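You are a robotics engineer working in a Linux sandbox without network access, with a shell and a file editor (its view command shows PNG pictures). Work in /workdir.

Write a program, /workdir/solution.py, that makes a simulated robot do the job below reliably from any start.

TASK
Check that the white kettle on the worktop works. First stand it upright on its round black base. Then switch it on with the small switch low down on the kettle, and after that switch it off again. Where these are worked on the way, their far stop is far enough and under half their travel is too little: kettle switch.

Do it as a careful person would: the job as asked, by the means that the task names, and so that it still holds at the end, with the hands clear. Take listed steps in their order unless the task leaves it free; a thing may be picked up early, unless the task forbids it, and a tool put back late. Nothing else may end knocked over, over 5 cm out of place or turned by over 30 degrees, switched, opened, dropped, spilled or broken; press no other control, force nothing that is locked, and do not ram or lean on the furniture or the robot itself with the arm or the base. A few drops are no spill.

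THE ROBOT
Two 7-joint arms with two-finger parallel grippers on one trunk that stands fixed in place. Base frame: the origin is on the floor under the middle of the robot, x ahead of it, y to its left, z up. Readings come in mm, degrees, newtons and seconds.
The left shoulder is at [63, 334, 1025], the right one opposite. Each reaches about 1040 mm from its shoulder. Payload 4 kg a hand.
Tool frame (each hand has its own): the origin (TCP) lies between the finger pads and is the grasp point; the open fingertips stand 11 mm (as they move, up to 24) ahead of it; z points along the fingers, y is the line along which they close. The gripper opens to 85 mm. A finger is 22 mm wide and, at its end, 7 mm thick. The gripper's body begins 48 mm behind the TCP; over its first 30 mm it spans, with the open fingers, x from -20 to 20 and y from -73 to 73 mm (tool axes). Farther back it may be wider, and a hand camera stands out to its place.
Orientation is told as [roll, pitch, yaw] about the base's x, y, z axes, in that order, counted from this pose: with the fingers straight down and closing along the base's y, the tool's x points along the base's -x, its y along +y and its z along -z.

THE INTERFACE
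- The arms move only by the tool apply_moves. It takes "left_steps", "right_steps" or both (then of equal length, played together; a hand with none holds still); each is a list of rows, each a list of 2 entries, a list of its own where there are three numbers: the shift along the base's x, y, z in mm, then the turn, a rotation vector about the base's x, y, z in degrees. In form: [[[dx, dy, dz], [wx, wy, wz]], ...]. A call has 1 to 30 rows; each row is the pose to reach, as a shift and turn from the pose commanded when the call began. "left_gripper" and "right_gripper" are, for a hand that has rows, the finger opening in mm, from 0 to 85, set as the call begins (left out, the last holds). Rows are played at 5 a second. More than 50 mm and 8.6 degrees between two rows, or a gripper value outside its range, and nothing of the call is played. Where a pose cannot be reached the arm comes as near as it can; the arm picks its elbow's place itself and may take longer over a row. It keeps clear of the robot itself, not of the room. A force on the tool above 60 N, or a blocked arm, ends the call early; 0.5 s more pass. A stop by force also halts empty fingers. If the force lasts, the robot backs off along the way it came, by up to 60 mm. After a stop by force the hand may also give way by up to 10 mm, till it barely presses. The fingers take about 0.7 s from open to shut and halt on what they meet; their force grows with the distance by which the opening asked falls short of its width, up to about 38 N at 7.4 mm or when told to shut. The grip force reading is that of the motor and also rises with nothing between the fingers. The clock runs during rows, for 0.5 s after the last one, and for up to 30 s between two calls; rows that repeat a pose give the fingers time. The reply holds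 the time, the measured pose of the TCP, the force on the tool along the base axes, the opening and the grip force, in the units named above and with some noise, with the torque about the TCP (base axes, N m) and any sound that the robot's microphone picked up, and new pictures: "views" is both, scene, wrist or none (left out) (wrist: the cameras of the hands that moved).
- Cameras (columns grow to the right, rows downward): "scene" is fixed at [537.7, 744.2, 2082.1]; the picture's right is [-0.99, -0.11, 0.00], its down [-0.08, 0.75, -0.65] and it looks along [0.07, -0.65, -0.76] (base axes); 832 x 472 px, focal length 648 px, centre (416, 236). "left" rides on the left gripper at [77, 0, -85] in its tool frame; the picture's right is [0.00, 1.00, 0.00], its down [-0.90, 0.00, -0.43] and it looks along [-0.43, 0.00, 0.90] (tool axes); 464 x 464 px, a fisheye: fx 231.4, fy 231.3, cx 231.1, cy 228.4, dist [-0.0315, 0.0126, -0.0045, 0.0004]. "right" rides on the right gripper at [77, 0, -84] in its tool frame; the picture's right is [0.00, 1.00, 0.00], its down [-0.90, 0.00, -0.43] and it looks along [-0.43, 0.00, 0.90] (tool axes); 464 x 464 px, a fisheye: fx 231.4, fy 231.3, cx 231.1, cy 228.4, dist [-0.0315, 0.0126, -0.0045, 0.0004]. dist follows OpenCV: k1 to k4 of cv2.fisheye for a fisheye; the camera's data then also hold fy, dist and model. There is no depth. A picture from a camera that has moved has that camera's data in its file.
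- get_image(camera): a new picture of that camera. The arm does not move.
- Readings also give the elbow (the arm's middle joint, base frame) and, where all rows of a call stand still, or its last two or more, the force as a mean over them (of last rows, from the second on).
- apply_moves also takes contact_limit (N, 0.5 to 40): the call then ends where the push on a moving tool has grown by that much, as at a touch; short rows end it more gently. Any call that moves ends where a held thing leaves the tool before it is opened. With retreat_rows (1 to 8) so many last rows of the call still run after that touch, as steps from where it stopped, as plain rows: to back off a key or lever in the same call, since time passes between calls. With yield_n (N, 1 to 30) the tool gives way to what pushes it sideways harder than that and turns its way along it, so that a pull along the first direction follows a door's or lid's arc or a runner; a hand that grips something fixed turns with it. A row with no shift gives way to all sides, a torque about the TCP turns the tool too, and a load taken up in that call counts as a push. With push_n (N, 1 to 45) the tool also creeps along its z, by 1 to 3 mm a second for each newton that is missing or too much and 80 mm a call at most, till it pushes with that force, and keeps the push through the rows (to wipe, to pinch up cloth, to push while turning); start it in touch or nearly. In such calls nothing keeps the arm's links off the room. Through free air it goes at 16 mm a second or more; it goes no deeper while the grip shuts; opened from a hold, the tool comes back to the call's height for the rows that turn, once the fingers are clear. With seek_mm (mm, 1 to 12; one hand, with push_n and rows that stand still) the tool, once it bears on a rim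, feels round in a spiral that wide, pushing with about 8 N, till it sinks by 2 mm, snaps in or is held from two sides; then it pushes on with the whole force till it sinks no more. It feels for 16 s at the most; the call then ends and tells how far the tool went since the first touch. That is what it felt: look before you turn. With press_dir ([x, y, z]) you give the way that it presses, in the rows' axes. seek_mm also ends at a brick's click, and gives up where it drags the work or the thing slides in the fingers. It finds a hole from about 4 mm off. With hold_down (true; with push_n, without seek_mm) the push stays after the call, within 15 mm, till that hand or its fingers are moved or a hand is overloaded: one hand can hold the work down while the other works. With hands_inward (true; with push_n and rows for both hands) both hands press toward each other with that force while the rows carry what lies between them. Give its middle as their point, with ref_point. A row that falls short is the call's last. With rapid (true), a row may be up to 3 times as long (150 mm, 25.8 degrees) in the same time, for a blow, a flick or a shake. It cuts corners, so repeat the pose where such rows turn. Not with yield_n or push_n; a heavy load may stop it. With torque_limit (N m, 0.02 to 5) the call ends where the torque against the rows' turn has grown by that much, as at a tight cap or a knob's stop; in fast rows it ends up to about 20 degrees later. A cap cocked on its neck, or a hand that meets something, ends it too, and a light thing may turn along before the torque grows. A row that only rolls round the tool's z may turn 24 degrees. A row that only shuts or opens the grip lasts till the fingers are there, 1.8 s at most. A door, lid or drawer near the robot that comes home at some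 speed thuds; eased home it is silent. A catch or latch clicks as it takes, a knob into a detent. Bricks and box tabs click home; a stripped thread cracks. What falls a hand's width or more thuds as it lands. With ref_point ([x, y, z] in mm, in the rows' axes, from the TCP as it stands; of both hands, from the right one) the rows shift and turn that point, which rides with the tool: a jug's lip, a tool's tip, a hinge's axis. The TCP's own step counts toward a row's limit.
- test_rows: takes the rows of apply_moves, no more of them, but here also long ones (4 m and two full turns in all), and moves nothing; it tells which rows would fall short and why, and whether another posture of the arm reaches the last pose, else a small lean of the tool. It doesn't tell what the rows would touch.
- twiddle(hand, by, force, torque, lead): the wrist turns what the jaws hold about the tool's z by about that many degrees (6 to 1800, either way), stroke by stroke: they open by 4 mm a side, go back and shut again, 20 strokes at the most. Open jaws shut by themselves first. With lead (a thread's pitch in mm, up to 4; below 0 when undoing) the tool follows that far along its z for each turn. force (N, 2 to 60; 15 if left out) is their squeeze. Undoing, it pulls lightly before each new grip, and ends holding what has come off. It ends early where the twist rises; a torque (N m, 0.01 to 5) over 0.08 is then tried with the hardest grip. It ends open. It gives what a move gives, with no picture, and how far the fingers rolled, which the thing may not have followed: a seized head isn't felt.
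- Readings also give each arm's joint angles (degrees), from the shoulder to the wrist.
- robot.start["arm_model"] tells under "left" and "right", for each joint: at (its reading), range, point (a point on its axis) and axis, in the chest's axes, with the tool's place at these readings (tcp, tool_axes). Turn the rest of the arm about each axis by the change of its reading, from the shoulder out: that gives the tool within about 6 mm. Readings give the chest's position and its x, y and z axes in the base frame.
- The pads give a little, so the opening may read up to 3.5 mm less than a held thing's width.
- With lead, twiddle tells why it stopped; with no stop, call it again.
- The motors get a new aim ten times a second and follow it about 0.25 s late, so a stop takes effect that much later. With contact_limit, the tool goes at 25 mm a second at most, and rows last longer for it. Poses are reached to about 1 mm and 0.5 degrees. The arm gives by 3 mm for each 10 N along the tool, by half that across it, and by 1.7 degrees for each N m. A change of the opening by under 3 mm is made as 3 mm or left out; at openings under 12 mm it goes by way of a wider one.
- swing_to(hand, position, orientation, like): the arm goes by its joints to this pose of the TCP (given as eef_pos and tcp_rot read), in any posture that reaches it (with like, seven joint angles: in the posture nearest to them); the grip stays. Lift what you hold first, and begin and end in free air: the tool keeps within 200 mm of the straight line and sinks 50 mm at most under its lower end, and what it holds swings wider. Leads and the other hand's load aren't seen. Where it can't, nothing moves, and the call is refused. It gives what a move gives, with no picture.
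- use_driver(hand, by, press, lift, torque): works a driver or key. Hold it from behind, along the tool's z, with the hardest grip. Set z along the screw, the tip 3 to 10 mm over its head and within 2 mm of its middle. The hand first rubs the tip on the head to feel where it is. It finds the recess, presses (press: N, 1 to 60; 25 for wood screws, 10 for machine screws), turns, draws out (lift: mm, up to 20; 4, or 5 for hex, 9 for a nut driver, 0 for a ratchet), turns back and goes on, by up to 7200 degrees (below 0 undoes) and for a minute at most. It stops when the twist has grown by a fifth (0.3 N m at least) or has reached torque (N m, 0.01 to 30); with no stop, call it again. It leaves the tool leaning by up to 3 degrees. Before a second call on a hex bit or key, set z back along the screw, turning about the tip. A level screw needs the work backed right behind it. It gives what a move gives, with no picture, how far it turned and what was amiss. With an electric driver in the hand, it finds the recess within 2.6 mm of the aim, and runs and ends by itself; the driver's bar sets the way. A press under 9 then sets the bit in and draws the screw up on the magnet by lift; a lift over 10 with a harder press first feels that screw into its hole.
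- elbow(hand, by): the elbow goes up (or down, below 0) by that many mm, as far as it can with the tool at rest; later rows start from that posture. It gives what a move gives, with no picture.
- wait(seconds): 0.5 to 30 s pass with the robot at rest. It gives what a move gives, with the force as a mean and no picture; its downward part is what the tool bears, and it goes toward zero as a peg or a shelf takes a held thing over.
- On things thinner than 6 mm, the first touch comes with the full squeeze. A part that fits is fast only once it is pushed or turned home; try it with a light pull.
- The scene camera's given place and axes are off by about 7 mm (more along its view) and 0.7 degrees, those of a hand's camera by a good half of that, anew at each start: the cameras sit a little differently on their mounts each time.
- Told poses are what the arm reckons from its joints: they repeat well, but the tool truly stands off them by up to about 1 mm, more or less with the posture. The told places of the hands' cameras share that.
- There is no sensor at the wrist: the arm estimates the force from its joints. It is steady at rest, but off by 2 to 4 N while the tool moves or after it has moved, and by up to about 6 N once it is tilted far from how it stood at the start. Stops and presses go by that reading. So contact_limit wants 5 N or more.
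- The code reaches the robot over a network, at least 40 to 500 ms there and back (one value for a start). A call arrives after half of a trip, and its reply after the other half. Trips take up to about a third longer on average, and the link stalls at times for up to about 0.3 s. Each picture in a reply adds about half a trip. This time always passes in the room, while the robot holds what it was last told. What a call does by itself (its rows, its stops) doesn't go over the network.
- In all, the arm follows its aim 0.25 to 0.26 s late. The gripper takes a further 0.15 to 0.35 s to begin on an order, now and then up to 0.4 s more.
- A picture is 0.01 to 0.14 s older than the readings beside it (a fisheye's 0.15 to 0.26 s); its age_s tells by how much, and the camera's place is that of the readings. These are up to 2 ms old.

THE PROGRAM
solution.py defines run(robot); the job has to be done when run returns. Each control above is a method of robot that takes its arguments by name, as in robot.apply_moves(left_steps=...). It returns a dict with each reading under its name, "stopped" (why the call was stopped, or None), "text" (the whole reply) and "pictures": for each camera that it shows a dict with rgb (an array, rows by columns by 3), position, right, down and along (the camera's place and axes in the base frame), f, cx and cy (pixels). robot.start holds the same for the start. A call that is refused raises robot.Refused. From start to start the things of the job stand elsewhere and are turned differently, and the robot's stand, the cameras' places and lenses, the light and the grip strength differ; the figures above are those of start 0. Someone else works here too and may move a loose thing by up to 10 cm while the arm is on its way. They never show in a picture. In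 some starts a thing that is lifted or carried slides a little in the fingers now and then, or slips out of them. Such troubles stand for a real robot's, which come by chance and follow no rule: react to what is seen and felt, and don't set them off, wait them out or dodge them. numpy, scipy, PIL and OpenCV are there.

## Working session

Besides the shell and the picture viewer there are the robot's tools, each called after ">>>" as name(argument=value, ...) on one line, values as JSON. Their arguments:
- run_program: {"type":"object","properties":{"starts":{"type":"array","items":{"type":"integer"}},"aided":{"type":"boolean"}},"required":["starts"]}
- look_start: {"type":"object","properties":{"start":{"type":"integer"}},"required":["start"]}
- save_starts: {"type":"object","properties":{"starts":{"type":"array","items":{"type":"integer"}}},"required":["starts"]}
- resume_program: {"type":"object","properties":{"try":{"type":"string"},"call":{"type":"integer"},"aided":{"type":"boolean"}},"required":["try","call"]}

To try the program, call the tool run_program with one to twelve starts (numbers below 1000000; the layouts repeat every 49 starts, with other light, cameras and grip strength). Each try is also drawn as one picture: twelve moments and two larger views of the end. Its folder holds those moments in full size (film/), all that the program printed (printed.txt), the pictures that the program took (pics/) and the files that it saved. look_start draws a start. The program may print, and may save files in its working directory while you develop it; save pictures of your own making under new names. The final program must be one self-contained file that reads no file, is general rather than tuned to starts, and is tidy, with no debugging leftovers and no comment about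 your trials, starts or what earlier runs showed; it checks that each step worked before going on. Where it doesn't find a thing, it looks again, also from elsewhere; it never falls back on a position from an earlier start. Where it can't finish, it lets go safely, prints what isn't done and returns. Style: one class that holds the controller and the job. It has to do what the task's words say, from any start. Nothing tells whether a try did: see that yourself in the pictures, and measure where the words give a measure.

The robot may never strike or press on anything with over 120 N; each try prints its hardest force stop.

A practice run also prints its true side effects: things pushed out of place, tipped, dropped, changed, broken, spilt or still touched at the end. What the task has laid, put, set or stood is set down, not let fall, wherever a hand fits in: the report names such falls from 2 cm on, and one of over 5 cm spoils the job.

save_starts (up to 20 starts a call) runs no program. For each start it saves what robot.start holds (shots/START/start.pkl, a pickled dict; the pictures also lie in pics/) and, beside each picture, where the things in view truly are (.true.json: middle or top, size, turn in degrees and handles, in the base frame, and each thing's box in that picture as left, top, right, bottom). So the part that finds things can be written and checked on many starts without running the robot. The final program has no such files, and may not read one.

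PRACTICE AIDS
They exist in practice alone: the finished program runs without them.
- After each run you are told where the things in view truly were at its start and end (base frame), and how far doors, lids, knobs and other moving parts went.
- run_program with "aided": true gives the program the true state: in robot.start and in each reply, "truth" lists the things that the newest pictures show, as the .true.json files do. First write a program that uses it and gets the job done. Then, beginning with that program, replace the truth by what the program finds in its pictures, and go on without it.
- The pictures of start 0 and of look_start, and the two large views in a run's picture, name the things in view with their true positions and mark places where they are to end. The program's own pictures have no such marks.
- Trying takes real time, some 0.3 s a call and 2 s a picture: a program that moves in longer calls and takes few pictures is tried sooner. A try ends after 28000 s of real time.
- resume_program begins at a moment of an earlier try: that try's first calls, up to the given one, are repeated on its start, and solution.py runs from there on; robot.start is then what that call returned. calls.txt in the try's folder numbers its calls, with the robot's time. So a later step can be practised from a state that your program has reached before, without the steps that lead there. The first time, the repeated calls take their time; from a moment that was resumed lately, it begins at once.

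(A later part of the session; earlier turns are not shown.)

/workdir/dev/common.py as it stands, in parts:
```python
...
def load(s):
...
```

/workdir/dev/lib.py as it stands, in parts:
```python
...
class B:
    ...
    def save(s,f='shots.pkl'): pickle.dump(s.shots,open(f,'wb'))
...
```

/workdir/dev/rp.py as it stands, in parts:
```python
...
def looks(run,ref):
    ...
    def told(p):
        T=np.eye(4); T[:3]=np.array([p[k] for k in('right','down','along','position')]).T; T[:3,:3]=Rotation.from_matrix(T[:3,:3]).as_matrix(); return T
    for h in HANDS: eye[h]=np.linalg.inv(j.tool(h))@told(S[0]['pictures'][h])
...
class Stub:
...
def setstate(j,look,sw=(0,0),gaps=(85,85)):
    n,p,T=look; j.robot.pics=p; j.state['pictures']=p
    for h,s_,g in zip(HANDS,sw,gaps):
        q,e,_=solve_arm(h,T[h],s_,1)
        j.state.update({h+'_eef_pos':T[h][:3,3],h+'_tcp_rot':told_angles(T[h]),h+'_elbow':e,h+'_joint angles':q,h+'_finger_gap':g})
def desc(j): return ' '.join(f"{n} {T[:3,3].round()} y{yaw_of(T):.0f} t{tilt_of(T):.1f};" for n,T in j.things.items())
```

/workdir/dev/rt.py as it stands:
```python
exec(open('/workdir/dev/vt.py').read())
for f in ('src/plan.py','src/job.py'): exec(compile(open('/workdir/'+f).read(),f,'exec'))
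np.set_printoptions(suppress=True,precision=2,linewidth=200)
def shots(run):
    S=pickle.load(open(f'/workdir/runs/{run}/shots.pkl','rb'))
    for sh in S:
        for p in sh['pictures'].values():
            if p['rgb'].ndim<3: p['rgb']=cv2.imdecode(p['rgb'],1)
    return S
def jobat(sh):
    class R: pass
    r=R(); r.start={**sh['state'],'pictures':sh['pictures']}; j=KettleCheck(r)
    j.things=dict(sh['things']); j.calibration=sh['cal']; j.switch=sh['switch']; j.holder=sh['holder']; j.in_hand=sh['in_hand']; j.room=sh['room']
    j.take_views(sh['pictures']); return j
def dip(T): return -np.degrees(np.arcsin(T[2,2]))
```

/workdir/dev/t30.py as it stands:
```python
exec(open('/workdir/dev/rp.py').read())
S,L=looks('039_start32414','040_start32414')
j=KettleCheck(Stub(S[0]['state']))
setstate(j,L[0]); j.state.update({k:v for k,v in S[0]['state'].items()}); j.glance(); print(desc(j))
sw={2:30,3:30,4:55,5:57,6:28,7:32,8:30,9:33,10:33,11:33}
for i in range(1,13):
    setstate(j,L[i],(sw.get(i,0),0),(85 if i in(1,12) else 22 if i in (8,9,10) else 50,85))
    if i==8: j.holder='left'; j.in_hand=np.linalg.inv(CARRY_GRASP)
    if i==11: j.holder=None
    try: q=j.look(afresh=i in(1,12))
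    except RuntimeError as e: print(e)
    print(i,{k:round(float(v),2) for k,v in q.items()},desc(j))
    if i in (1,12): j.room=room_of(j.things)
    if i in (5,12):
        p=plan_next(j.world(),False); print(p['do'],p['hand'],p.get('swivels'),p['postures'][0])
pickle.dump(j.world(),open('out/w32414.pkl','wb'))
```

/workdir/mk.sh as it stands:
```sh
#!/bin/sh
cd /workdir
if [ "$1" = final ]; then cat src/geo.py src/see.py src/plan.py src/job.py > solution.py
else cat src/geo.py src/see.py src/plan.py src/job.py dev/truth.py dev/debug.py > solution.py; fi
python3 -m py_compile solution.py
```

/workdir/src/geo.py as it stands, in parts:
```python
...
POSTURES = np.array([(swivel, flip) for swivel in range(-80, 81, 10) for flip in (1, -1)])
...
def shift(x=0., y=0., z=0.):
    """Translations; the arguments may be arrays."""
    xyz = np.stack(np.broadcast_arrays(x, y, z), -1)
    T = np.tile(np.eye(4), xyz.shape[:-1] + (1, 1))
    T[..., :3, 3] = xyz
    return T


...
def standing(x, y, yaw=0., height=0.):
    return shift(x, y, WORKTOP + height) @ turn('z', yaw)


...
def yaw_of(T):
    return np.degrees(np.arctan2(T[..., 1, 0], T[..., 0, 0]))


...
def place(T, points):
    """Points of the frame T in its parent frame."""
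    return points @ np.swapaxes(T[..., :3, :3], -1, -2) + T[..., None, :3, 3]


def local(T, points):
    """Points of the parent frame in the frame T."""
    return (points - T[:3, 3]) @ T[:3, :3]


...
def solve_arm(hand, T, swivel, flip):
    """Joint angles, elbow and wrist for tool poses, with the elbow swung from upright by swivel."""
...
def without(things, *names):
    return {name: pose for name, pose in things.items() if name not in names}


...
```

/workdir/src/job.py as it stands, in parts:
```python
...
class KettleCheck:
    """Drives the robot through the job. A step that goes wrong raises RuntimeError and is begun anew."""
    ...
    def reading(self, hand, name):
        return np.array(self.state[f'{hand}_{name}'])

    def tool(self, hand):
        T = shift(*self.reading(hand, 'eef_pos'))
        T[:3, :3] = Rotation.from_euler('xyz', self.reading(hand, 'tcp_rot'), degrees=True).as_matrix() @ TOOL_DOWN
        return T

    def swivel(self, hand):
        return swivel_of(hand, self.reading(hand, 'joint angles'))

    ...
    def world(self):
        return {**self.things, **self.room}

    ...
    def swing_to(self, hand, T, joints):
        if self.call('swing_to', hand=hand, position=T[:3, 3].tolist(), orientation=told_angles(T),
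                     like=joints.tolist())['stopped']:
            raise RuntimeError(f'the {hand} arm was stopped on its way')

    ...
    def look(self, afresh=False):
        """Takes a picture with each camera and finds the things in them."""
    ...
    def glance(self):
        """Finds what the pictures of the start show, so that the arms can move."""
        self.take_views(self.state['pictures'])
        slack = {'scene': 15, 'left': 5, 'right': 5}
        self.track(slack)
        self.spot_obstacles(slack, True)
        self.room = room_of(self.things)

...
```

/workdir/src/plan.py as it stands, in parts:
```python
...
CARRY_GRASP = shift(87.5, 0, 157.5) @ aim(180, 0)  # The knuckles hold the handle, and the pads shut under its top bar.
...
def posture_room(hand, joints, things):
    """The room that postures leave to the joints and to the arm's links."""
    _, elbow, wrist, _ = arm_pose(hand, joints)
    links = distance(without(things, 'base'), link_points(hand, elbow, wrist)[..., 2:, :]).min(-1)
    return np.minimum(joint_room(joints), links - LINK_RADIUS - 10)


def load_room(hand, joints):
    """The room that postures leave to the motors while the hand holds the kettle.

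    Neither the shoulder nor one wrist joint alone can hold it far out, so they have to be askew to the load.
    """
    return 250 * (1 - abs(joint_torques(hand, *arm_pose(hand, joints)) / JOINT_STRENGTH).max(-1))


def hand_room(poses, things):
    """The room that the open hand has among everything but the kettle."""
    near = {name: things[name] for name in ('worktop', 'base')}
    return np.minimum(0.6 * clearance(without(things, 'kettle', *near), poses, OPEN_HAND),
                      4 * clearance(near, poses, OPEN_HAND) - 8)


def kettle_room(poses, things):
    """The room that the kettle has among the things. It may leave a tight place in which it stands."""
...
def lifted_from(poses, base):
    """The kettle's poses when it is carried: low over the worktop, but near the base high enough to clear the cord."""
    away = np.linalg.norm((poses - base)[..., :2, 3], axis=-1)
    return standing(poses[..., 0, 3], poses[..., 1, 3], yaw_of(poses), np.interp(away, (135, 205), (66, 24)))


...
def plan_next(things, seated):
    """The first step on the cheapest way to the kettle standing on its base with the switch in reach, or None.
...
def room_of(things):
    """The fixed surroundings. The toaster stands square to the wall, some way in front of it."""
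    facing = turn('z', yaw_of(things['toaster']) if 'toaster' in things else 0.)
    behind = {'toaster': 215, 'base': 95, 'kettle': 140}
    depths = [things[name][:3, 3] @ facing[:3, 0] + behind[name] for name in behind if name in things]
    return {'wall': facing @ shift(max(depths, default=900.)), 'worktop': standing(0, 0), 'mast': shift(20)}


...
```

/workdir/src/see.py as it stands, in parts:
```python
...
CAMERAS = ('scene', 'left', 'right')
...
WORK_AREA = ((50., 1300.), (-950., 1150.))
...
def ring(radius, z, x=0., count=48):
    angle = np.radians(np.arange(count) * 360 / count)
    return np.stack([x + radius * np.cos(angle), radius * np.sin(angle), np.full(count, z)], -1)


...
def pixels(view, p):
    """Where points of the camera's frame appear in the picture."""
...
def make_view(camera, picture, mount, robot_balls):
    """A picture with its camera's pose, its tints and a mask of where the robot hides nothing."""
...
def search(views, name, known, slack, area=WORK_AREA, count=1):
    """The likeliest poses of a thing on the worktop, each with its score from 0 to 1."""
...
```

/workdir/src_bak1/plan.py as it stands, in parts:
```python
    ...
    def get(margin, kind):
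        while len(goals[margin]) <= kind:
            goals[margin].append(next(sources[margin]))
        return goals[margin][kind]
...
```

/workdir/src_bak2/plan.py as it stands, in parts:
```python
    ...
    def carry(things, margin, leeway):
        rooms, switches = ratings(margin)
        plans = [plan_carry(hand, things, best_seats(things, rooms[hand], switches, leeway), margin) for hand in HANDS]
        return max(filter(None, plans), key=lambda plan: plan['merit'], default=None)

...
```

```bash
cd /workdir && sed -i "s/j.holder='left';/j.holder='left'; j.firm_gap=22;/" dev/t30.py && python3 dev/t30.py | tail -8 && cat > dev/t31.py <<'E'
exec(open('/workdir/dev/rp.py').read())
W=pickle.load(open('out/w32414.pkl','rb'))
h='left'; K=W['kettle']; lf=lifted_from(K,W['base'])
print('hand room',hand_room(lf@CARRY_GRASP,W),'kettle room',kettle_room(lf,without(W,'base')))
for s,f in POSTURES:
    q=solve_arm(h,lf@CARRY_GRASP,s,f)[0]
    gr=shift(z=[0,0,225])@K@CARRY_GRASP@shift(z=[0,-45,-45]); e=solve_arm(h,gr,s,f)[0]
    print(s,f,q.round(),'load %.0f posture %.0f'%(load_room(h,q),posture_room(h,q,without(W,'kettle'))),hand_room(gr,W),posture_room(h,e,without(W,'kettle')))
E
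python3 dev/t31.py
```

```text
6 {'kettle': 0.9, 'base': 0.75} kettle [ 645. -112.  911.] y115 t0.1; base [962.  69. 912.] y-0 t0.3; toaster [ 845. -310.  910.] y0 t0.0; mug [625. 170. 910.] y135 t0.0;
7 {'kettle': 0.83, 'base': 0.82} kettle [ 644. -112.  911.] y115 t0.2; base [961.  70. 911.] y-0 t0.2; toaster [ 845. -310.  910.] y0 t0.0; mug [625. 170. 910.] y135 t0.0;
8 {'kettle': 0.74, 'base': 0.78} kettle [ 644. -108.  928.] y115 t1.7; base [961.  69. 912.] y-0 t0.2; toaster [ 845. -310.  910.] y0 t0.0; mug [625. 170. 910.] y135 t0.0;
9 {'kettle': 0.78, 'base': 0.73} kettle [720. -96. 932.] y125 t0.2; base [962.  71. 911.] y-0 t0.2; toaster [ 845. -310.  910.] y0 t0.0; mug [625. 170. 910.] y135 t0.0;
10 {'kettle': 0.81, 'base': 0.78} kettle [722. -97. 911.] y125 t0.5; base [962.  71. 911.] y-0 t0.1; toaster [ 845. -310.  910.] y0 t0.0; mug [625. 170. 910.] y135 t0.0;
11 {'kettle': 0.82, 'base': 0.77} kettle [721. -96. 911.] y125 t0.2; base [962.  70. 911.] y-0 t0.1; toaster [ 845. -310.  910.] y0 t0.0; mug [625. 170. 910.] y135 t0.0;
12 {'kettle': 0.94, 'base': 0.8} kettle [721. -97. 910.] y125 t0.2; base [961.  70. 911.] y-0 t0.1; toaster [ 845. -310.  910.] y0 t0.0; mug [620. 170. 910.] y165 t0.0;
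carry left [-80. -80. -80. -80. -80. -80. -80. -80. -80. -80. -80. -80. -80.] [ -37.82   59.4  -105.48   97.78  -69.59  -14.76  127.62]
hand room 26.374579778534443 kettle room 31.123710515834908
-80 1 [ -30.   77.  -88.  106. -179.   21. -104.] load 92 posture -4 [ 12.41  11.62 133.25] [ 2.84  4.06 47.46]
-80 -1 [-30.  77. -88. 106.   1. -21.  76.] load 92 posture 39 [ 12.41  11.62 133.25] [27.17 31.89 46.52]
-70 1 [ -29.   70.  -81.  106. -161.   23. -128.] load 86 posture 14 [ 12.41  11.62 133.25] [18.57 20.48 47.46]
-70 -1 [-29.  70. -81. 106.  19. -23.  52.] load 86 posture 39 [ 12.41  11.62 133.25] [27.17 31.89 47.46]
-60 1 [ -27.   64.  -73.  106. -148.   27. -147.] load 25 posture 27 [ 12.41  11.62 133.25] [27.17 26.58 10.96]
-60 -1 [-27.  64. -73. 106.  32. -27.  33.] load 25 posture 39 [ 12.41  11.62 133.25] [27.17 31.89 47.46]
-50 1 [ -24.   58.  -64.  106. -139.   32. -162.] load -4 posture 13 [ 12.41  11.62 133.25] [14.1  13.72 20.9 ]
-50 -1 [-24.  58. -64. 106.  41. -32.  18.] load -4 posture 39 [ 12.41  11.62 133.25] [27.17 31.89 47.46]
-40 1 [ -20.   52.  -54.  106. -134.   38. -174.] load -15 posture 1 [ 12.41  11.62 133.25] [ 3.52  3.65 32.06]
-40 -1 [-20.  52. -54. 106.  46. -38.   6.] load -15 posture 39 [ 12.41  11.62 133.25] [27.17 31.89 47.46]
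-30 1 [ -14.   47.  -43.  106. -132.   45.  177.] load -16 posture -2 [ 12.41  11.62 133.25] [-4.7  -4.69 38.39]
-30 -1 [-14.  47. -43. 106.  48. -45.  -3.] load -16 posture 39 [ 12.41  11.62 133.25] [27.17 31.89 47.46]
-20 1 [  -7.   43.  -30.  106. -131.   52.  169.] load -12 posture 6 [ 12.41  11.62 133.25] [ 3.05  1.98 43.27]
-20 -1 [ -7.  43. -30. 106.  49. -52. -11.] load -12 posture 39 [ 12.41  11.62 133.25] [27.17 31.89 47.46]
-10 1 [   3.   40.  -15.  106. -131.   58.  162.] load -3 posture 13 [ 12.41  11.62 133.25] [10.16  8.7  47.46]
-10 -1 [  3.  40. -15. 106.  49. -58. -18.] load -3 posture 39 [ 12.41  11.62 133.25] [27.17 31.89 47.46]
0 1 [  13.   39.    0.  106. -132.   65.  155.] load 8 posture 20 [ 12.41  11.62 133.25] [16.96 15.13 47.46]
0 -1 [ 13.  39.   0. 106.  48. -65. -25.] load 8 posture 39 [ 12.41  11.62 133.25] [27.17 31.89 47.46]
10 1 [  23.   40.   15.  106. -134.   72.  149.] load 23 posture 26 [ 12.41  11.62 133.25] [23.66 21.51 47.46]
10 -1 [ 23.  40.  15. 106.  46. -72. -31.] load 23 posture 39 [ 12.41  11.62 133.25] [27.17 31.89 47.46]
20 1 [  33.   43.   30.  106. -137.   78.  142.] load 28 posture 33 [ 12.41  11.62 133.25] [27.17 28.04 47.46]
20 -1 [ 33.  43.  30. 106.  43. -78. -38.] load 28 posture 39 [ 12.41  11.62 133.25] [27.17 31.26 47.46]
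30 1 [  41.   47.   43.  106. -140.   84.  135.] load 30 posture 33 [ 12.41  11.62 133.25] [27.17 24.9  42.9 ]
30 -1 [ 41.  47.  43. 106.  40. -84. -45.] load 30 posture 33 [ 12.41  11.62 133.25] [27.17 24.9  42.9 ]
40 1 [  46.   52.   54.  106. -144.   89.  128.] load 33 posture 28 [ 12.41  11.62 133.25] [25.65 19.   35.9 ]
40 -1 [ 46.  52.  54. 106.  36. -89. -52.] load 33 posture 28 [ 12.41  11.62 133.25] [25.65 19.   35.9 ]
50 1 [  51.   58.   64.  106. -149.   94.  120.] load 21 posture 23 [ 12.41  11.62 133.25] [20.95 13.71 29.3 ]
50 -1 [ 51.  58.  64. 106.  31. -94. -60.] load 21 posture 23 [ 12.41  11.62 133.25] [20.95 13.71 29.3 ]
60 1 [  53.   64.   73.  106. -154.   99.  113.] load 7 posture 18 [ 12.41  11.62 133.25] [16.96  9.18 23.19]
60 -1 [ 53.  64.  73. 106.  26. -99. -67.] load 7 posture 18 [ 12.41  11.62 133.25] [16.96  9.18 23.19]
70 1 [  55.   70.   81.  106. -160.  102.  104.] load -3 posture 15 [ 12.41  11.62 133.25] [12.39  5.57 17.7 ]
70 -1 [  55.   70.   81.  106.   20. -102.  -76.] load -3 posture 15 [ 12.41  11.62 133.25] [13.81  5.57 17.7 ]
80 1 [  56.   77.   88.  106. -167.  105.   95.] load -7 posture 8 [ 12.41  11.62 133.25] [ 5.82  3.04 12.97]
80 -1 [  56.   77.   88.  106.   13. -105.  -85.] load -7 posture 12 [ 12.41  11.62 133.25] [11.61  3.04 12.97]
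```

```bash
cd /workdir && cat > dev/t32.py <<'E'
exec(open('/workdir/dev/rp.py').read())
S,L=looks('039_start32414','040_start32414')
class J2(KettleCheck):
    def spot_obstacles(self, slack, afresh):
        for name in ('toaster','mug'):
            old = None if afresh else self.things.get(name)
            areas = [WORK_AREA] if old is None else [old[:2, 3:] + (-reach, reach + 1) for reach in (290, 160)]
            others = without(self.things, name, 'base')
            r=[search(self.views, name, others, slack, area)[0] for area in areas]
            print('   ',name,[(p[:2,3].tolist(),round(float(yaw_of(p))),round(s,2)) for p,s in r],end='')
        print()
        super().spot_obstacles(slack,afresh)
j=J2(Stub(S[0]['state']))
setstate(j,L[0]); j.state.update({k:v for k,v in S[0]['state'].items() if k!='pictures'}); j.glance(); print(desc(j))
sw={2:30,3:30,4:55,5:57,6:28,7:32,8:30,9:33,10:33,11:33}
fresh=(1,12,17,22,27,32,38,44); held=(8,9,10,15,20,25,30,35,36,41,42,47,48)
for i in range(1,50):
    setstate(j,L[i],(sw.get(i,0 if i in fresh else -10 if i<28 else 30),0),(85 if i in fresh else 22 if i in held else 50,85))
    if i in held and i-1 not in held: j.holder='left'; j.firm_gap=22; j.in_hand=np.linalg.inv(CARRY_GRASP)
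    if i not in held: j.holder=None
    try: q=j.look(afresh=i in fresh)
    except RuntimeError as e: print(e)
    print(i,{k:round(float(v),2) for k,v in q.items()},desc(j).split('toaster')[0])
    if i in fresh:
        j.room=room_of(j.things)
        p=plan_next(j.world(),False); print('PLAN',p['do'],p['hand'],p.get('swivels'),p['postures'][0].round())
E
python3 dev/t32.py
```

```text
    toaster [([845.0, -310.0], 0, 0.4)]    mug [([620.0, 155.0], 30, 0.48)]
kettle [ 642. -112.  910.] y2 t0.1; base [957.  69. 911.] y-0 t0.4; toaster [ 845. -310.  910.] y0 t0.0; mug [620. 155. 910.] y30 t0.0;
    toaster [([845.0, -310.0], 0, 0.65)]    mug [([625.0, 170.0], 135, 0.4)]
1 {'kettle': 0.92, 'base': 0.8} kettle [ 646. -109.  909.] y2 t0.3; base [961.  72. 910.] y-0 t0.4; 
PLAN turn left None [ 17.  40.   0.  25. -36.  78. 155.]
    toaster [([850.0, -310.0], 0, 0.66), ([850.0, -310.0], 0, 0.66)]    mug [([625.0, 150.0], 120, 0.41), ([625.0, 160.0], 120, 0.37)]
2 {'kettle': 0.91, 'base': 0.79} kettle [ 646. -111.  911.] y2 t0.1; base [962.  70. 911.] y-0 t0.3; 
    toaster [([845.0, -310.0], 0, 0.65), ([845.0, -310.0], 0, 0.65)]    mug [([625.0, 150.0], 120, 0.42), ([620.0, 160.0], 120, 0.38)]
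3 {'kettle': 0.85, 'base': 0.78} kettle [ 646. -111.  911.] y2 t0.2; base [962.  69. 911.] y-0 t0.3; 
    toaster [([845.0, -310.0], 0, 0.56), ([845.0, -310.0], 0, 0.56)]    mug [([615.0, 150.0], 45, 0.23), ([630.0, 170.0], 135, 0.15)]
4 {'kettle': 0.89, 'base': 0.73} kettle [ 644. -111.  910.] y115 t0.2; base [961.  70. 912.] y-0 t0.3; 
    toaster [([845.0, -310.0], 0, 0.57), ([845.0, -310.0], 0, 0.57)]    mug [([615.0, 145.0], 45, 0.43), ([620.0, 160.0], 120, 0.4)]
5 {'kettle': 0.93, 'base': 0.8} kettle [ 644. -112.  910.] y115 t0.2; base [961.  70. 911.] y-0 t0.4; 
    toaster [([850.0, -310.0], 0, 0.66), ([850.0, -310.0], 0, 0.66)]    mug [([615.0, 145.0], 45, 0.34), ([620.0, 160.0], 120, 0.29)]
6 {'kettle': 0.9, 'base': 0.75} kettle [ 645. -112.  911.] y115 t0.1; base [962.  69. 912.] y-0 t0.3; 
    toaster [([845.0, -315.0], 0, 0.5), ([845.0, -315.0], 0, 0.5)]    mug [([620.0, 230.0], -60, 0.14), ([615.0, 160.0], 45, 0.09)]
7 {'kettle': 0.83, 'base': 0.82} kettle [ 644. -112.  911.] y115 t0.2; base [961.  70. 911.] y-0 t0.2; 
    toaster [([845.0, -315.0], 0, 0.58), ([845.0, -315.0], 0, 0.58)]    mug [([620.0, 145.0], -120, 0.17), ([620.0, 160.0], 45, 0.11)]
8 {'kettle': 0.74, 'base': 0.78} kettle [ 644. -108.  928.] y115 t1.7; base [961.  69. 912.] y-0 t0.2; 
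    toaster [([845.0, -305.0], 0, 0.59), ([845.0, -305.0], 0, 0.59)]    mug [([620.0, 130.0], 150, 0.44), ([620.0, 165.0], 180, 0.37)]
9 {'kettle': 0.78, 'base': 0.73} kettle [720. -96. 932.] y125 t0.2; base [962.  71. 911.] y-0 t0.2; 
    toaster [([845.0, -310.0], 0, 0.55), ([845.0, -310.0], 0, 0.55)]    mug [([590.0, 160.0], -90, 0.26), ([620.0, 165.0], -120, 0.2)]
10 {'kettle': 0.81, 'base': 0.78} kettle [722. -97. 911.] y125 t0.5; base [962.  71. 911.] y-0 t0.1; 
    toaster [([845.0, -310.0], 0, 0.52), ([845.0, -310.0], 0, 0.52)]    mug [([610.0, 130.0], -90, 0.23), ([620.0, 160.0], -105, 0.12)]
11 {'kettle': 0.82, 'base': 0.77} kettle [721. -96. 911.] y125 t0.2; base [962.  70. 911.] y-0 t0.1; 
    toaster [([845.0, -310.0], 0, 0.66)]    mug [([620.0, 170.0], 165, 0.46)]
12 {'kettle': 0.94, 'base': 0.8} kettle [721. -97. 910.] y125 t0.2; base [961.  70. 911.] y-0 t0.1; 
PLAN carry left [-80. -80. -80. -80. -80. -80. -80. -80. -80. -80. -80. -80. -80.] [ -38.   59. -105.   98.  -70.  -15.  128.]
    toaster [([850.0, -310.0], 0, 0.66), ([850.0, -310.0], 0, 0.66)]    mug [([630.0, 160.0], 135, 0.51), ([630.0, 160.0], 135, 0.51)]
13 {'kettle': 0.95, 'base': 0.74} kettle [721. -96. 910.] y125 t0.1; base [962.  69. 911.] y-0 t0.1; 
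    toaster [([845.0, -310.0], 0, 0.53), ([845.0, -310.0], 0, 0.53)]    mug [([625.0, 120.0], -90, 0.22), ([620.0, 160.0], 0, 0.15)]
14 {'kettle': 0.86, 'base': 0.82} kettle [721. -96. 910.] y125 t0.2; base [962.  70. 911.] y-0 t0.1; 
    toaster [([845.0, -310.0], 0, 0.54), ([845.0, -310.0], 0, 0.54)]    mug [([625.0, 125.0], -90, 0.16), ([615.0, 160.0], -105, 0.1)]
15 {'kettle': 0.72, 'base': 0.79} kettle [ 724. -103.  914.] y125 t2.8; base [961.  71. 911.] y-0 t0.2; 
    toaster [([850.0, -310.0], 0, 0.5), ([850.0, -310.0], 0, 0.5)]    mug [([625.0, 125.0], -90, 0.24), ([620.0, 160.0], 0, 0.13)]
16 {'kettle': 0.85, 'base': 0.81} kettle [ 723. -102.  911.] y128 t0.3; base [962.  71. 911.] y-0 t0.1; 
    toaster [([845.0, -310.0], 0, 0.66)]    mug [([615.0, 170.0], 165, 0.45)]
17 {'kettle': 0.94, 'base': 0.79} kettle [ 722. -102.  910.] y128 t0.3; base [961.  70. 911.] y-0 t0.1; 
PLAN carry left [-80. -80. -80. -80. -80. -80. -80. -80. -80. -80. -80. -80. -80.] [ -36.   59. -107.  100.  -56.  -21.  113.]
    toaster [([850.0, -310.0], 0, 0.66), ([850.0, -310.0], 0, 0.66)]    mug [([625.0, 150.0], 120, 0.5), ([620.0, 160.0], 120, 0.48)]
18 {'kettle': 0.93, 'base': 0.74} kettle [ 723. -102.  910.] y128 t0.2; base [962.  70. 911.] y-0 t0.1; 
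    toaster [([845.0, -310.0], 0, 0.52), ([845.0, -310.0], 0, 0.52)]    mug [([620.0, 130.0], -90, 0.22), ([605.0, 160.0], -90, 0.13)]
19 {'kettle': 0.86, 'base': 0.82} kettle [ 723. -102.  911.] y128 t0.3; base [962.  71. 911.] y-0 t0.1; 
    toaster [([850.0, -310.0], 0, 0.54), ([850.0, -310.0], 0, 0.54)]    mug [([680.0, 80.0], -165, 0.13), ([610.0, 160.0], 0, 0.03)]
20 {'kettle': 0.77, 'base': 0.77} kettle [ 726. -109.  914.] y128 t2.5; base [962.  71. 911.] y-0 t0.1; 
    toaster [([840.0, -305.0], 0, 0.52), ([840.0, -305.0], 0, 0.52)]    mug [([620.0, 125.0], -90, 0.2), ([605.0, 160.0], -90, 0.09)]
21 {'kettle': 0.83, 'base': 0.82} kettle [ 719. -105.  911.] y126 t0.2; base [962.  71. 911.] y-0 t0.2; 
    toaster [([845.0, -310.0], 0, 0.66)]    mug [([625.0, 170.0], 135, 0.45)]
22 {'kettle': 0.95, 'base': 0.79} kettle [ 718. -105.  910.] y126 t0.1; base [961.  70. 910.] y-0 t0.1; 
PLAN carry left [-80. -80. -80. -80. -80. -80. -80. -80. -80. -80. -80. -80. -80.] [ -36.   59. -106.   99.  -60.  -19.  118.]
    toaster [([850.0, -310.0], 0, 0.65), ([850.0, -310.0], 0, 0.65)]    mug [([625.0, 150.0], 120, 0.51), ([630.0, 160.0], 135, 0.48)]
23 {'kettle': 0.94, 'base': 0.75} kettle [ 719. -104.  910.] y127 t0.1; base [962.  70. 911.] y-0 t0.2; 
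    toaster [([845.0, -310.0], 0, 0.54), ([845.0, -310.0], 0, 0.54)]    mug [([625.0, 125.0], -90, 0.23), ([620.0, 160.0], -105, 0.13)]
24 {'kettle': 0.84, 'base': 0.82} kettle [ 719. -104.  911.] y126 t0.2; base [962.  71. 911.] y-0 t0.2; 
    toaster [([845.0, -315.0], 0, 0.55), ([845.0, -315.0], 0, 0.55)]    mug [([680.0, 80.0], -165, 0.13), ([615.0, 160.0], 0, 0.03)]
25 {'kettle': 0.78, 'base': 0.78} kettle [ 722. -115.  915.] y126 t3.1; base [962.  71. 911.] y-0 t0.2; 
    toaster [([840.0, -310.0], 0, 0.52), ([840.0, -310.0], 0, 0.52)]    mug [([620.0, 125.0], -90, 0.23), ([620.0, 160.0], -105, 0.11)]
26 {'kettle': 0.86, 'base': 0.81} kettle [ 718. -111.  911.] y126 t0.3; base [962.  71. 911.] y-0 t0.2; 
    toaster [([845.0, -310.0], 0, 0.66)]    mug [([615.0, 165.0], 120, 0.44)]
27 {'kettle': 0.95, 'base': 0.8} kettle [ 718. -111.  910.] y126 t0.3; base [961.  71. 910.] y-0 t0.1; 
PLAN carry left [50. 50. 50. 50. 50. 50. 50. 50. 50. 50. 60. 70. 70. 70. 70.] [ 61.  40.  84.  99.  48. -85. -79.]
    toaster [([845.0, -310.0], 0, 0.66), ([845.0, -310.0], 0, 0.66)]    mug [([625.0, 155.0], 120, 0.5), ([625.0, 155.0], 120, 0.5)]
28 {'kettle': 0.95, 'base': 0.75} kettle [ 718. -111.  910.] y126 t0.1; base [962.  70. 911.] y-0 t0.2; 
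    toaster [([845.0, -310.0], 0, 0.53), ([845.0, -310.0], 0, 0.53)]    mug [([625.0, 125.0], -90, 0.22), ([620.0, 155.0], -105, 0.13)]
29 {'kettle': 0.85, 'base': 0.81} kettle [ 718. -111.  911.] y126 t0.2; base [961.  71. 911.] y-0 t0.2; 
the kettle has slid in the fingers
30 {'kettle': 0.85, 'base': 0.81} kettle [ 712. -102.  914.] y126 t2.6; base [962.  71. 911.] y-0 t0.1; 
    toaster [([850.0, -310.0], 0, 0.62), ([850.0, -310.0], 0, 0.62)]    mug [([620.0, 130.0], -90, 0.29), ([625.0, 155.0], 180, 0.24)]
31 {'kettle': 0.88, 'base': 0.81} kettle [ 715. -105.  911.] y126 t0.1; base [962.  70. 911.] y-0 t0.2; 
    toaster [([845.0, -310.0], 0, 0.66)]    mug [([615.0, 170.0], 165, 0.45)]
32 {'kettle': 0.95, 'base': 0.8} kettle [ 714. -105.  910.] y126 t0.1; base [961.  70. 911.] y-0 t0.1; 
PLAN carry left [50. 50. 50. 50. 50. 50. 50. 50. 50. 50. 60. 70. 70. 70. 70.] [ 61.  40.  85.  99.  48. -86. -79.]
    toaster [([845.0, -310.0], 0, 0.66), ([845.0, -310.0], 0, 0.66)]    mug [([625.0, 155.0], 120, 0.5), ([620.0, 160.0], 120, 0.47)]
33 {'kettle': 0.93, 'base': 0.75} kettle [ 715. -105.  910.] y126 t0.1; base [962.  70. 911.] y-0 t0.2; 
    toaster [([845.0, -310.0], 0, 0.53), ([845.0, -310.0], 0, 0.53)]    mug [([620.0, 130.0], -90, 0.24), ([605.0, 160.0], -90, 0.13)]
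34 {'kettle': 0.87, 'base': 0.83} kettle [ 715. -105.  910.] y126 t0.2; base [962.  71. 911.] y-0 t0.2; 
    toaster [([850.0, -315.0], 0, 0.58), ([850.0, -315.0], 0, 0.58)]    mug [([615.0, 130.0], -90, 0.29), ([620.0, 165.0], -135, 0.22)]
35 {'kettle': 0.78, 'base': 0.75} kettle [ 716. -102.  930.] y126 t0.7; base [963.  71. 912.] y-0 t0.6; 
the kettle has slid in the fingers
36 {'kettle': 0.78, 'base': 0.75} kettle [770. -64. 910.] y145 t0.2; base [963.  71. 910.] y-0 t0.3; 
    toaster [([845.0, -310.0], 0, 0.63), ([845.0, -310.0], 0, 0.63)]    mug [([625.0, 120.0], -90, 0.27), ([620.0, 160.0], 0, 0.17)]
37 {'kettle': 0.88, 'base': 0.74} kettle [770. -64. 910.] y145 t0.2; base [964.  71. 910.] y-0 t0.3; 
    toaster [([845.0, -310.0], 0, 0.65)]    mug [([625.0, 170.0], 135, 0.47)]
38 {'kettle': 0.9, 'base': 0.74} kettle [770. -64. 910.] y145 t0.2; base [963.  71. 910.] y-0 t0.2; 
PLAN carry left [50. 50. 50. 50. 50. 50. 50. 60. 70. 70. 70. 70.] [ 77.  39.  89. 105.  42. -57. -76.]
    toaster [([845.0, -310.0], 0, 0.62), ([845.0, -310.0], 0, 0.62)]    mug [([630.0, 160.0], 135, 0.51), ([630.0, 160.0], 135, 0.51)]
39 {'kettle': 0.9, 'base': 0.64} kettle [770. -64. 910.] y146 t0.1; base [964.  71. 910.] y-0 t0.3; 
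    toaster [([845.0, -310.0], 0, 0.57), ([845.0, -310.0], 0, 0.57)]    mug [([625.0, 120.0], -90, 0.24), ([630.0, 160.0], -75, 0.11)]
40 {'kettle': 0.89, 'base': 0.75} kettle [770. -64. 910.] y145 t0.2; base [963.  71. 910.] y-0 t0.3; 
    toaster [([850.0, -310.0], 0, 0.65), ([850.0, -310.0], 0, 0.65)]    mug [([620.0, 135.0], 150, 0.39), ([620.0, 130.0], 150, 0.37)]
41 {'kettle': 0.79, 'base': 0.69} kettle [768. -61. 930.] y146 t1.5; base [964.  71. 910.] y-0 t0.3; 
    toaster [([845.0, -310.0], 0, 0.59), ([845.0, -310.0], 0, 0.59)]    mug [([665.0, 120.0], -120, 0.16), ([635.0, 125.0], -90, 0.14)]
42 {'kettle': 0.82, 'base': 0.72} kettle [775. -70. 914.] y146 t2.6; base [964.  71. 910.] y-0 t0.4; 
    toaster [([850.0, -310.0], 0, 0.55), ([850.0, -310.0], 0, 0.55)]    mug [([625.0, 120.0], -90, 0.2), ([625.0, 120.0], -90, 0.2)]
43 {'kettle': 0.86, 'base': 0.75} kettle [772. -67. 911.] y145 t0.4; base [964.  71. 910.] y-0 t0.4; 
    toaster [([845.0, -310.0], 0, 0.65)]    mug [([625.0, 170.0], 135, 0.47)]
44 {'kettle': 0.9, 'base': 0.75} kettle [772. -67. 910.] y146 t0.3; base [963.  71. 910.] y-0 t0.2; 
PLAN carry left [50. 50. 50. 50. 50. 50. 50. 60. 70. 70. 70. 70.] [ 77.  39.  89. 104.  42. -56. -76.]
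    toaster [([845.0, -310.0], 0, 0.62), ([845.0, -310.0], 0, 0.62)]    mug [([630.0, 160.0], 135, 0.51), ([630.0, 160.0], 135, 0.51)]
45 {'kettle': 0.88, 'base': 0.63} kettle [772. -67. 910.] y146 t0.2; base [964.  71. 910.] y-0 t0.3; 
    toaster [([845.0, -310.0], 0, 0.56), ([845.0, -310.0], 0, 0.56)]    mug [([625.0, 120.0], -90, 0.22), ([620.0, 160.0], -105, 0.1)]
46 {'kettle': 0.88, 'base': 0.75} kettle [772. -67. 911.] y145 t0.3; base [964.  71. 911.] y-0 t0.4; 
    toaster [([845.0, -305.0], 0, 0.65), ([845.0, -305.0], 0, 0.65)]    mug [([620.0, 135.0], 150, 0.36), ([625.0, 160.0], 180, 0.27)]
47 {'kettle': 0.78, 'base': 0.7} kettle [769. -63. 929.] y146 t1.6; base [964.  73. 910.] y-0 t0.4; 
    toaster [([845.0, -310.0], 0, 0.59), ([845.0, -310.0], 0, 0.59)]    mug [([670.0, 120.0], -120, 0.15), ([615.0, 130.0], -105, 0.11)]
48 {'kettle': 0.81, 'base': 0.74} kettle [777. -71. 914.] y146 t2.5; base [964.  72. 910.] y-0 t0.5; 
    toaster [([845.0, -310.0], 0, 0.55), ([845.0, -310.0], 0, 0.55)]    mug [([625.0, 120.0], -90, 0.2), ([630.0, 125.0], -90, 0.17)]
49 {'kettle': 0.84, 'base': 0.75} kettle [774. -68. 911.] y145 t0.4; base [964.  72. 910.] y-0 t0.4; 
```

```bash
cd /workdir && cat > dev/t33.py <<'E'
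import glob,re,numpy as np,collections
R=collections.defaultdict(list)
for f in sorted(glob.glob('runs/0[234]*/log.txt')):
    L=open(f).read().split('\n')
    for i,l in enumerate(L):
        m=re.search(r'PLAN (\w+) carry.*?\[(.*?)\] \[(.*)\]',l)
        if not m: continue
        sw=[int(x) for x in m[3].split(',')]; hand=m[1]; s=None
        for k in L[i+1:]:
            if 'PLAN' in k or 'SETBACK' in k: s=None; break
            mm=re.search(r'(?:apply|swing) '+hand[0]+r' .* s(-?\d+) t(-?\d+)',k)
            if mm: s=(int(mm[1]),int(mm[2])); break
        if s: 
            sg=1 if hand=='left' else -1
            R[sw[0]*sg].append((s[0]*sg,s[1]))
            if abs(s[0]-sw[0])>10: print(f,hand,sw,s)
for k in sorted(R): print(k,len(R[k]),[a for a,b in R[k]][:30], min(b for a,b in R[k]))
E
python3 dev/t33.py; cat > dev/probe.py <<'E'

np.set_printoptions(suppress=True,precision=1,linewidth=200)
def run(robot):
    j=KettleCheck(robot)
    def show(t=''):
        q=j.reading('left','joint angles')
        print(t,q,'swivel %.0f'%j.swivel('left'),[l for l in j.state.get('text','').split('\n') if not l.startswith(('right_','left','chest','time'))])
    show()
    T=j.tool('left')
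    for s in (-80,-80,-30,-45,-60,-70,-80):
        like=solve_arm('left',T,s,-1)[0]
        try: j.swing_to('left',T,like)
        except robot.Refused as e: print(str(e)[:200])
        show(f'{s} {like}')
E
cat src/geo.py src/see.py src/plan.py src/job.py dev/probe.py > solution.py
```

```text
runs/022_start2/log.txt left [-40, -40, -40, -40, -40, -40, -40, -40, -40, -40, -40, -40, -40, -40] (39, -3)
runs/024_start18/log.txt left [-80, -80, -80, -80, -80, -80, -80, -80] (-4, 19)
runs/032_start23/log.txt right [80, 80, 80, 80, 80, 80, 80, 80, 80, 80, 80, 80, 80, 80, 80, 80] (7, -10)
-80 7 [-78, -78, -4, -79, -80, -7, -77] -10
-50 3 [-47, -52, -52] 29
-40 8 [39, -41, -41, -42, -42, -41, -41, -43] -3
-30 10 [-27, -30, -27, -27, -32, -31, -33, -27, -33, -31] 27
-20 14 [-17, -17, -22, -17, -19, -18, -18, -23, -22, -19, -17, -20, -14, -22] 18
-10 5 [-10, -10, -12, -11, -11] 22
0 11 [0, 0, 1, 0, -1, -1, 0, 0, -1, 1, 0] 24
10 6 [12, 7, 7, 9, 9, 7] 18
20 5 [17, 16, 18, 20, 16] 18
30 10 [28, 30, 29, 26, 31, 30, 23, 31, 29, 30] 20
40 12 [43, 40, 42, 39, 39, 40, 40, 44, 38, 41, 38, 44] 11
50 3 [50, 51, 52] 16
70 1 [61] 44
80 2 [83, 82] 55
```

>>> resume_program(try="039_start32414", call=68)

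```text
start 32414: the program ran to its end; ended at 172 s after 7 calls; force stops 0; side effects: none; picture: runs/042_start32414/film.png
truly, at the start (base frame, mm): kettle middle [676.0, -108.0, 1008.0], turned 2.0 degrees; kettle base top [961.0, 72.0, 927.0], turned -149.0 degrees; kettle switch middle [705.0, -204.0, 932.0], turned to -0.0 degrees (shut 0.0, open 14.0); kettle lid middle [648.0, -109.0, 1109.0], turned to -0.0 degrees (shut 0.0, open 82.0); mug middle [608.0, 178.0, 957.0], turned 161.0 degrees; toaster cancel button middle [710.0, -281.0, 948.0], slid to -0.0 (shut 0.0, open 2.0); toaster browning dial middle [707.0, -341.0, 948.0], turned to 100.0 degrees (shut 0.0, open 250.0)
truly, at the end (base frame, mm): kettle middle [702.0, -70.0, 1008.0], turned 125.0 degrees; kettle base top [961.0, 72.0, 927.0], turned -149.0 degrees; kettle lid middle [717.0, -93.0, 1109.0], turned to -0.0 degrees (shut 0.0, open 82.0); mug middle [608.0, 178.0, 957.0], turned 161.0 degrees; toaster cancel button middle [710.0, -281.0, 948.0], slid to -0.0 (shut 0.0, open 2.0); toaster browning dial middle [707.0, -341.0, 948.0], turned to 100.0 degrees (shut 0.0, open 250.0); toaster lever middle [816.0, -309.0, 1036.0], slid to -0.0 (shut 0.0, open 76.0)
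truly, parts that move: kettle switch turns from 0 (shut) to 14 (open) degrees: -0 at the start, -0 to -0 on the way, 0 at the end; kettle lid turns from 0 (shut) to 82 (open) degrees: -0 at the start, -0 to -0 on the way, -0 at the end; toaster cancel button slides from 0 (shut) to 2 (open) mm: -0 at the start, -0 to -0 on the way, -0 at the end; toaster browning dial turns from 0 (shut) to 250 (open) degrees: 100 at the start, 100 to 100 on the way, 100 at the end; toaster lever slides from 0 (shut) to 76 (open) mm: -0 at the start, -0 to -0 on the way, -0 at the end; top pantry unit drawer slides from 0 (shut) to 475 (open) mm: 0 at the start, 0 to 0 on the way, 0 at the end; second pantry unit drawer slides from 0 (shut) to 475 (open) mm: 0 at the start, 0 to 0 on the way, 0 at the end; tap spout turns from 0 (shut) to 60 (open) degrees: 0 at the start, 0 to 0 on the way, 0 at the end
 [ -35.8   36.1  -72.5   96.2 -106.8   19.3  143.7] swivel -41 []
-80 [ -37.8   59.4 -105.5   97.7  -69.8  -14.7  127.6] [ -34.2   33.3  -67.7   96.3 -106.4   23.   140.5] swivel -36 []
-80 [ -37.8   59.4 -105.5   97.7  -69.8  -14.7  127.6] [ -35.9   36.1  -72.6   96.3 -106.9   19.2  143.9] swivel -41 []
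-30 [-33.1  28.4 -62.3  97.7  72.7 -27.5 -43. ] [-31.9  30.2 -61.8  96.5  73.  -26.9 -41.7] swivel -31 []
-45 [-38.9  37.4 -78.9  97.7  70.2 -15.4 -31.9] [-37.2  39.9 -78.7  96.   71.  -13.7 -30.7] swivel -47 []
-60 [-40.2  46.9 -91.4  97.7  30.6  -4.6  16.1] [-37.9  48.3 -89.3  96.1  34.9  -4.8  13.3] swivel -60 []
-70 [-39.4  53.2 -98.6  97.7 -54.2  -7.1 106.5] [-37.1  55.  -97.1  96.4 -48.6  -7.4 102.8] swivel -71 []
-80 [ -37.8   59.4 -105.5   97.7  -69.8  -14.7  127.6] [ -36.4   58.1 -100.5   96.5  -59.8  -11.   116.9] swivel -76 []
```

```bash
cd /workdir && ./mk.sh final && cp -r src src_bak6 && ls runs/*/shots.pkl | wc -l && ls runs/03*/shots.pkl | wc -l; nproc; free -g | head -2; cat dev/par.sh dev/vt.py | head -40; cat dev/t20.py; cat > dev/t34.py <<'E'
exec(open('/workdir/dev/rp.py').read())
S,L=looks('039_start32414','040_start32414')
ims=[]
for i,c in ((1,'scene'),(1,'left'),(1,'right'),(9,'scene'),(9,'right'),(14,'scene'),(14,'right'),(13,'right')):
    p=L[i][1][c]; v=make_view(c,p,S[3]['cal']['mounts'][CAMERAS.index(c)],np.zeros((0,4)))
    M=standing(626,172,161); u=pixels(v,local(v['pose'],place(M,np.array([[0,0,48.]]))))[0].round().astype(int)
    R=50; k=3; im=cv2.resize(cv2.getRectSubPix(p['rgb'],(2*R+1,2*R+1),(float(u[0]),float(u[1]))),None,fx=k,fy=k,interpolation=cv2.INTER_CUBIC)
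    for pt in pixels(v,local(v['pose'],place(M,np.concatenate([ring(41,0,count=16),ring(41,95,count=16)])))): cv2.circle(im,tuple(((pt-u+R+.5)*k).astype(int)),1,(255,0,0),-1)
    ims.append(im)
Image.fromarray(np.vstack([np.hstack(ims[:4]),np.hstack(ims[4:])])).save('out/mug34.png'); print(L[1][1]['scene']['position'])
E
python3 dev/t34.py
```

```text
89
50
2
               total        used        free      shared  buff/cache   available
Mem:               3           0           3           0           0           3
#!/bin/sh
# run a script on even and odd layouts side by side
export OMP_NUM_THREADS=1 OPENBLAS_NUM_THREADS=1
python3 $1 $(seq 0 2 48) > /tmp/par0.txt 2>&1 &
python3 $1 $(seq 1 2 48) > /tmp/par1.txt 2>&1
wait; cat /tmp/par0.txt /tmp/par1.txt | sort -n
import sys,time,pickle,json; sys.path.insert(0,'/workdir/dev')
from common import load,mont
warn=__import__('warnings'); warn.filterwarnings('ignore')
for f in ('src/geo.py','src/see.py','dev/truth.py'): exec(compile(open('/workdir/'+f).read(),f,'exec'))
def toolpose(s,h):
    T=np.eye(4); T[:3,3]=s[h+'_eef_pos']; T[:3,:3]=Rotation.from_euler('xyz',s[h+'_tcp_rot'],degrees=True).as_matrix()@TOOL_DOWN; return T
def body(s):
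    B=[]
    for h in HANDS:
        T=toolpose(s,h); b=hand_balls(s[h+'_finger_gap']); B.append(np.column_stack([place(T,b[:,:3]),b[:,3]]))
        w=T[:3,3]-WRIST_TO_TCP*T[:3,2]; e=np.array(s[h+'_elbow'])
        P=np.concatenate([np.linspace(w,e,8),np.linspace(e,SHOULDER[h],9),np.linspace(SHOULDER[h],SHOULDER[h]-[0,0,280],6)])
        B.append(np.column_stack([P,np.full(len(P),55)]))
    return np.concatenate(B)
def draw(v,things,switch=0,scale=2):
    im=v['lens']['rgb'][...,::-1].copy(); im[v['free']==0]=(im[v['free']==0]*0.7+[60,0,0]).astype(np.uint8)
    im=cv2.resize(im,None,fx=scale,fy=scale,interpolation=cv2.INTER_CUBIC)
    n,P,N=model_edges(v,things,switch); U=pixels(v,local(v['pose'],P))
    for u,nn in zip(U,N):
        a=(u+.5)*scale-.5; cv2.circle(im,tuple((a*8).round().astype(int)),6,(0,0,255),-1,cv2.LINE_AA,3)
    return im
def mkviews(items,cal):
    V=[]
    for c,p,r in items:
        v=make_view(c,p,cal['mounts'][CAMERAS.index(c)],body(r))
        if c!='scene' and r[c+'_finger_gap']>84: v['open hand']=toolpose(r,c)
        V.append(v)
    return V
def err(A,B):
    d,w=offset(B,A); return np.r_[d,w].round(1)
exec(open('/workdir/dev/rt.py').read())
import glob
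runs=sorted(d.split('/')[-1] for d in glob.glob('/workdir/runs/03[34]_*'))
k,n=int(sys.argv[1]),int(sys.argv[2])
rng=np.random.default_rng(k)
for run in runs[k::n]:
    S=shots(run); bad=[]; tot=0
    for i,sh in enumerate(S):
        if i<2: continue
        j0=jobat(sh); j0.track({'scene':5,'left':5,'right':5})
        if j0.is_over_base(j0.things['kettle'],150): break
        for name in ('kettle','base','mug'):
            if name=='kettle' and sh['holder']: continue
            if name not in sh['things']: bad.append((i,name,'none')); continue
            if rng.random()<.5 and name!='kettle': continue
            j=jobat(sh); a=rng.uniform(0,6.3); d=rng.uniform(30,100)
            j.things[name]=shift(d*np.cos(a),d*np.sin(a))@j.things[name]@turn('z',rng.uniform(-20,20)*(name!='base'))
            q=j.track({'scene':5,'left':5,'right':5})
            if name=='mug': j.spot_obstacles({'scene':5,'left':5,'right':5},False)
            e=np.linalg.norm((j.things[name]-j0.things[name])[:3,3]); ey=abs(wrap(yaw_of(j.things[name])-yaw_of(j0.things[name]))) if name=='kettle' else 0
            tot+=1
            if e>(5 if name!='mug' else 20) or ey>3: bad.append((i,name[0],'H' if sh['holder'] else '',int(d),int(e),int(ey),round(float(q.get(name,0)),2)))
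    print(run,tot,bad,flush=True)
[591.7, -759.2, 1577.7]
```

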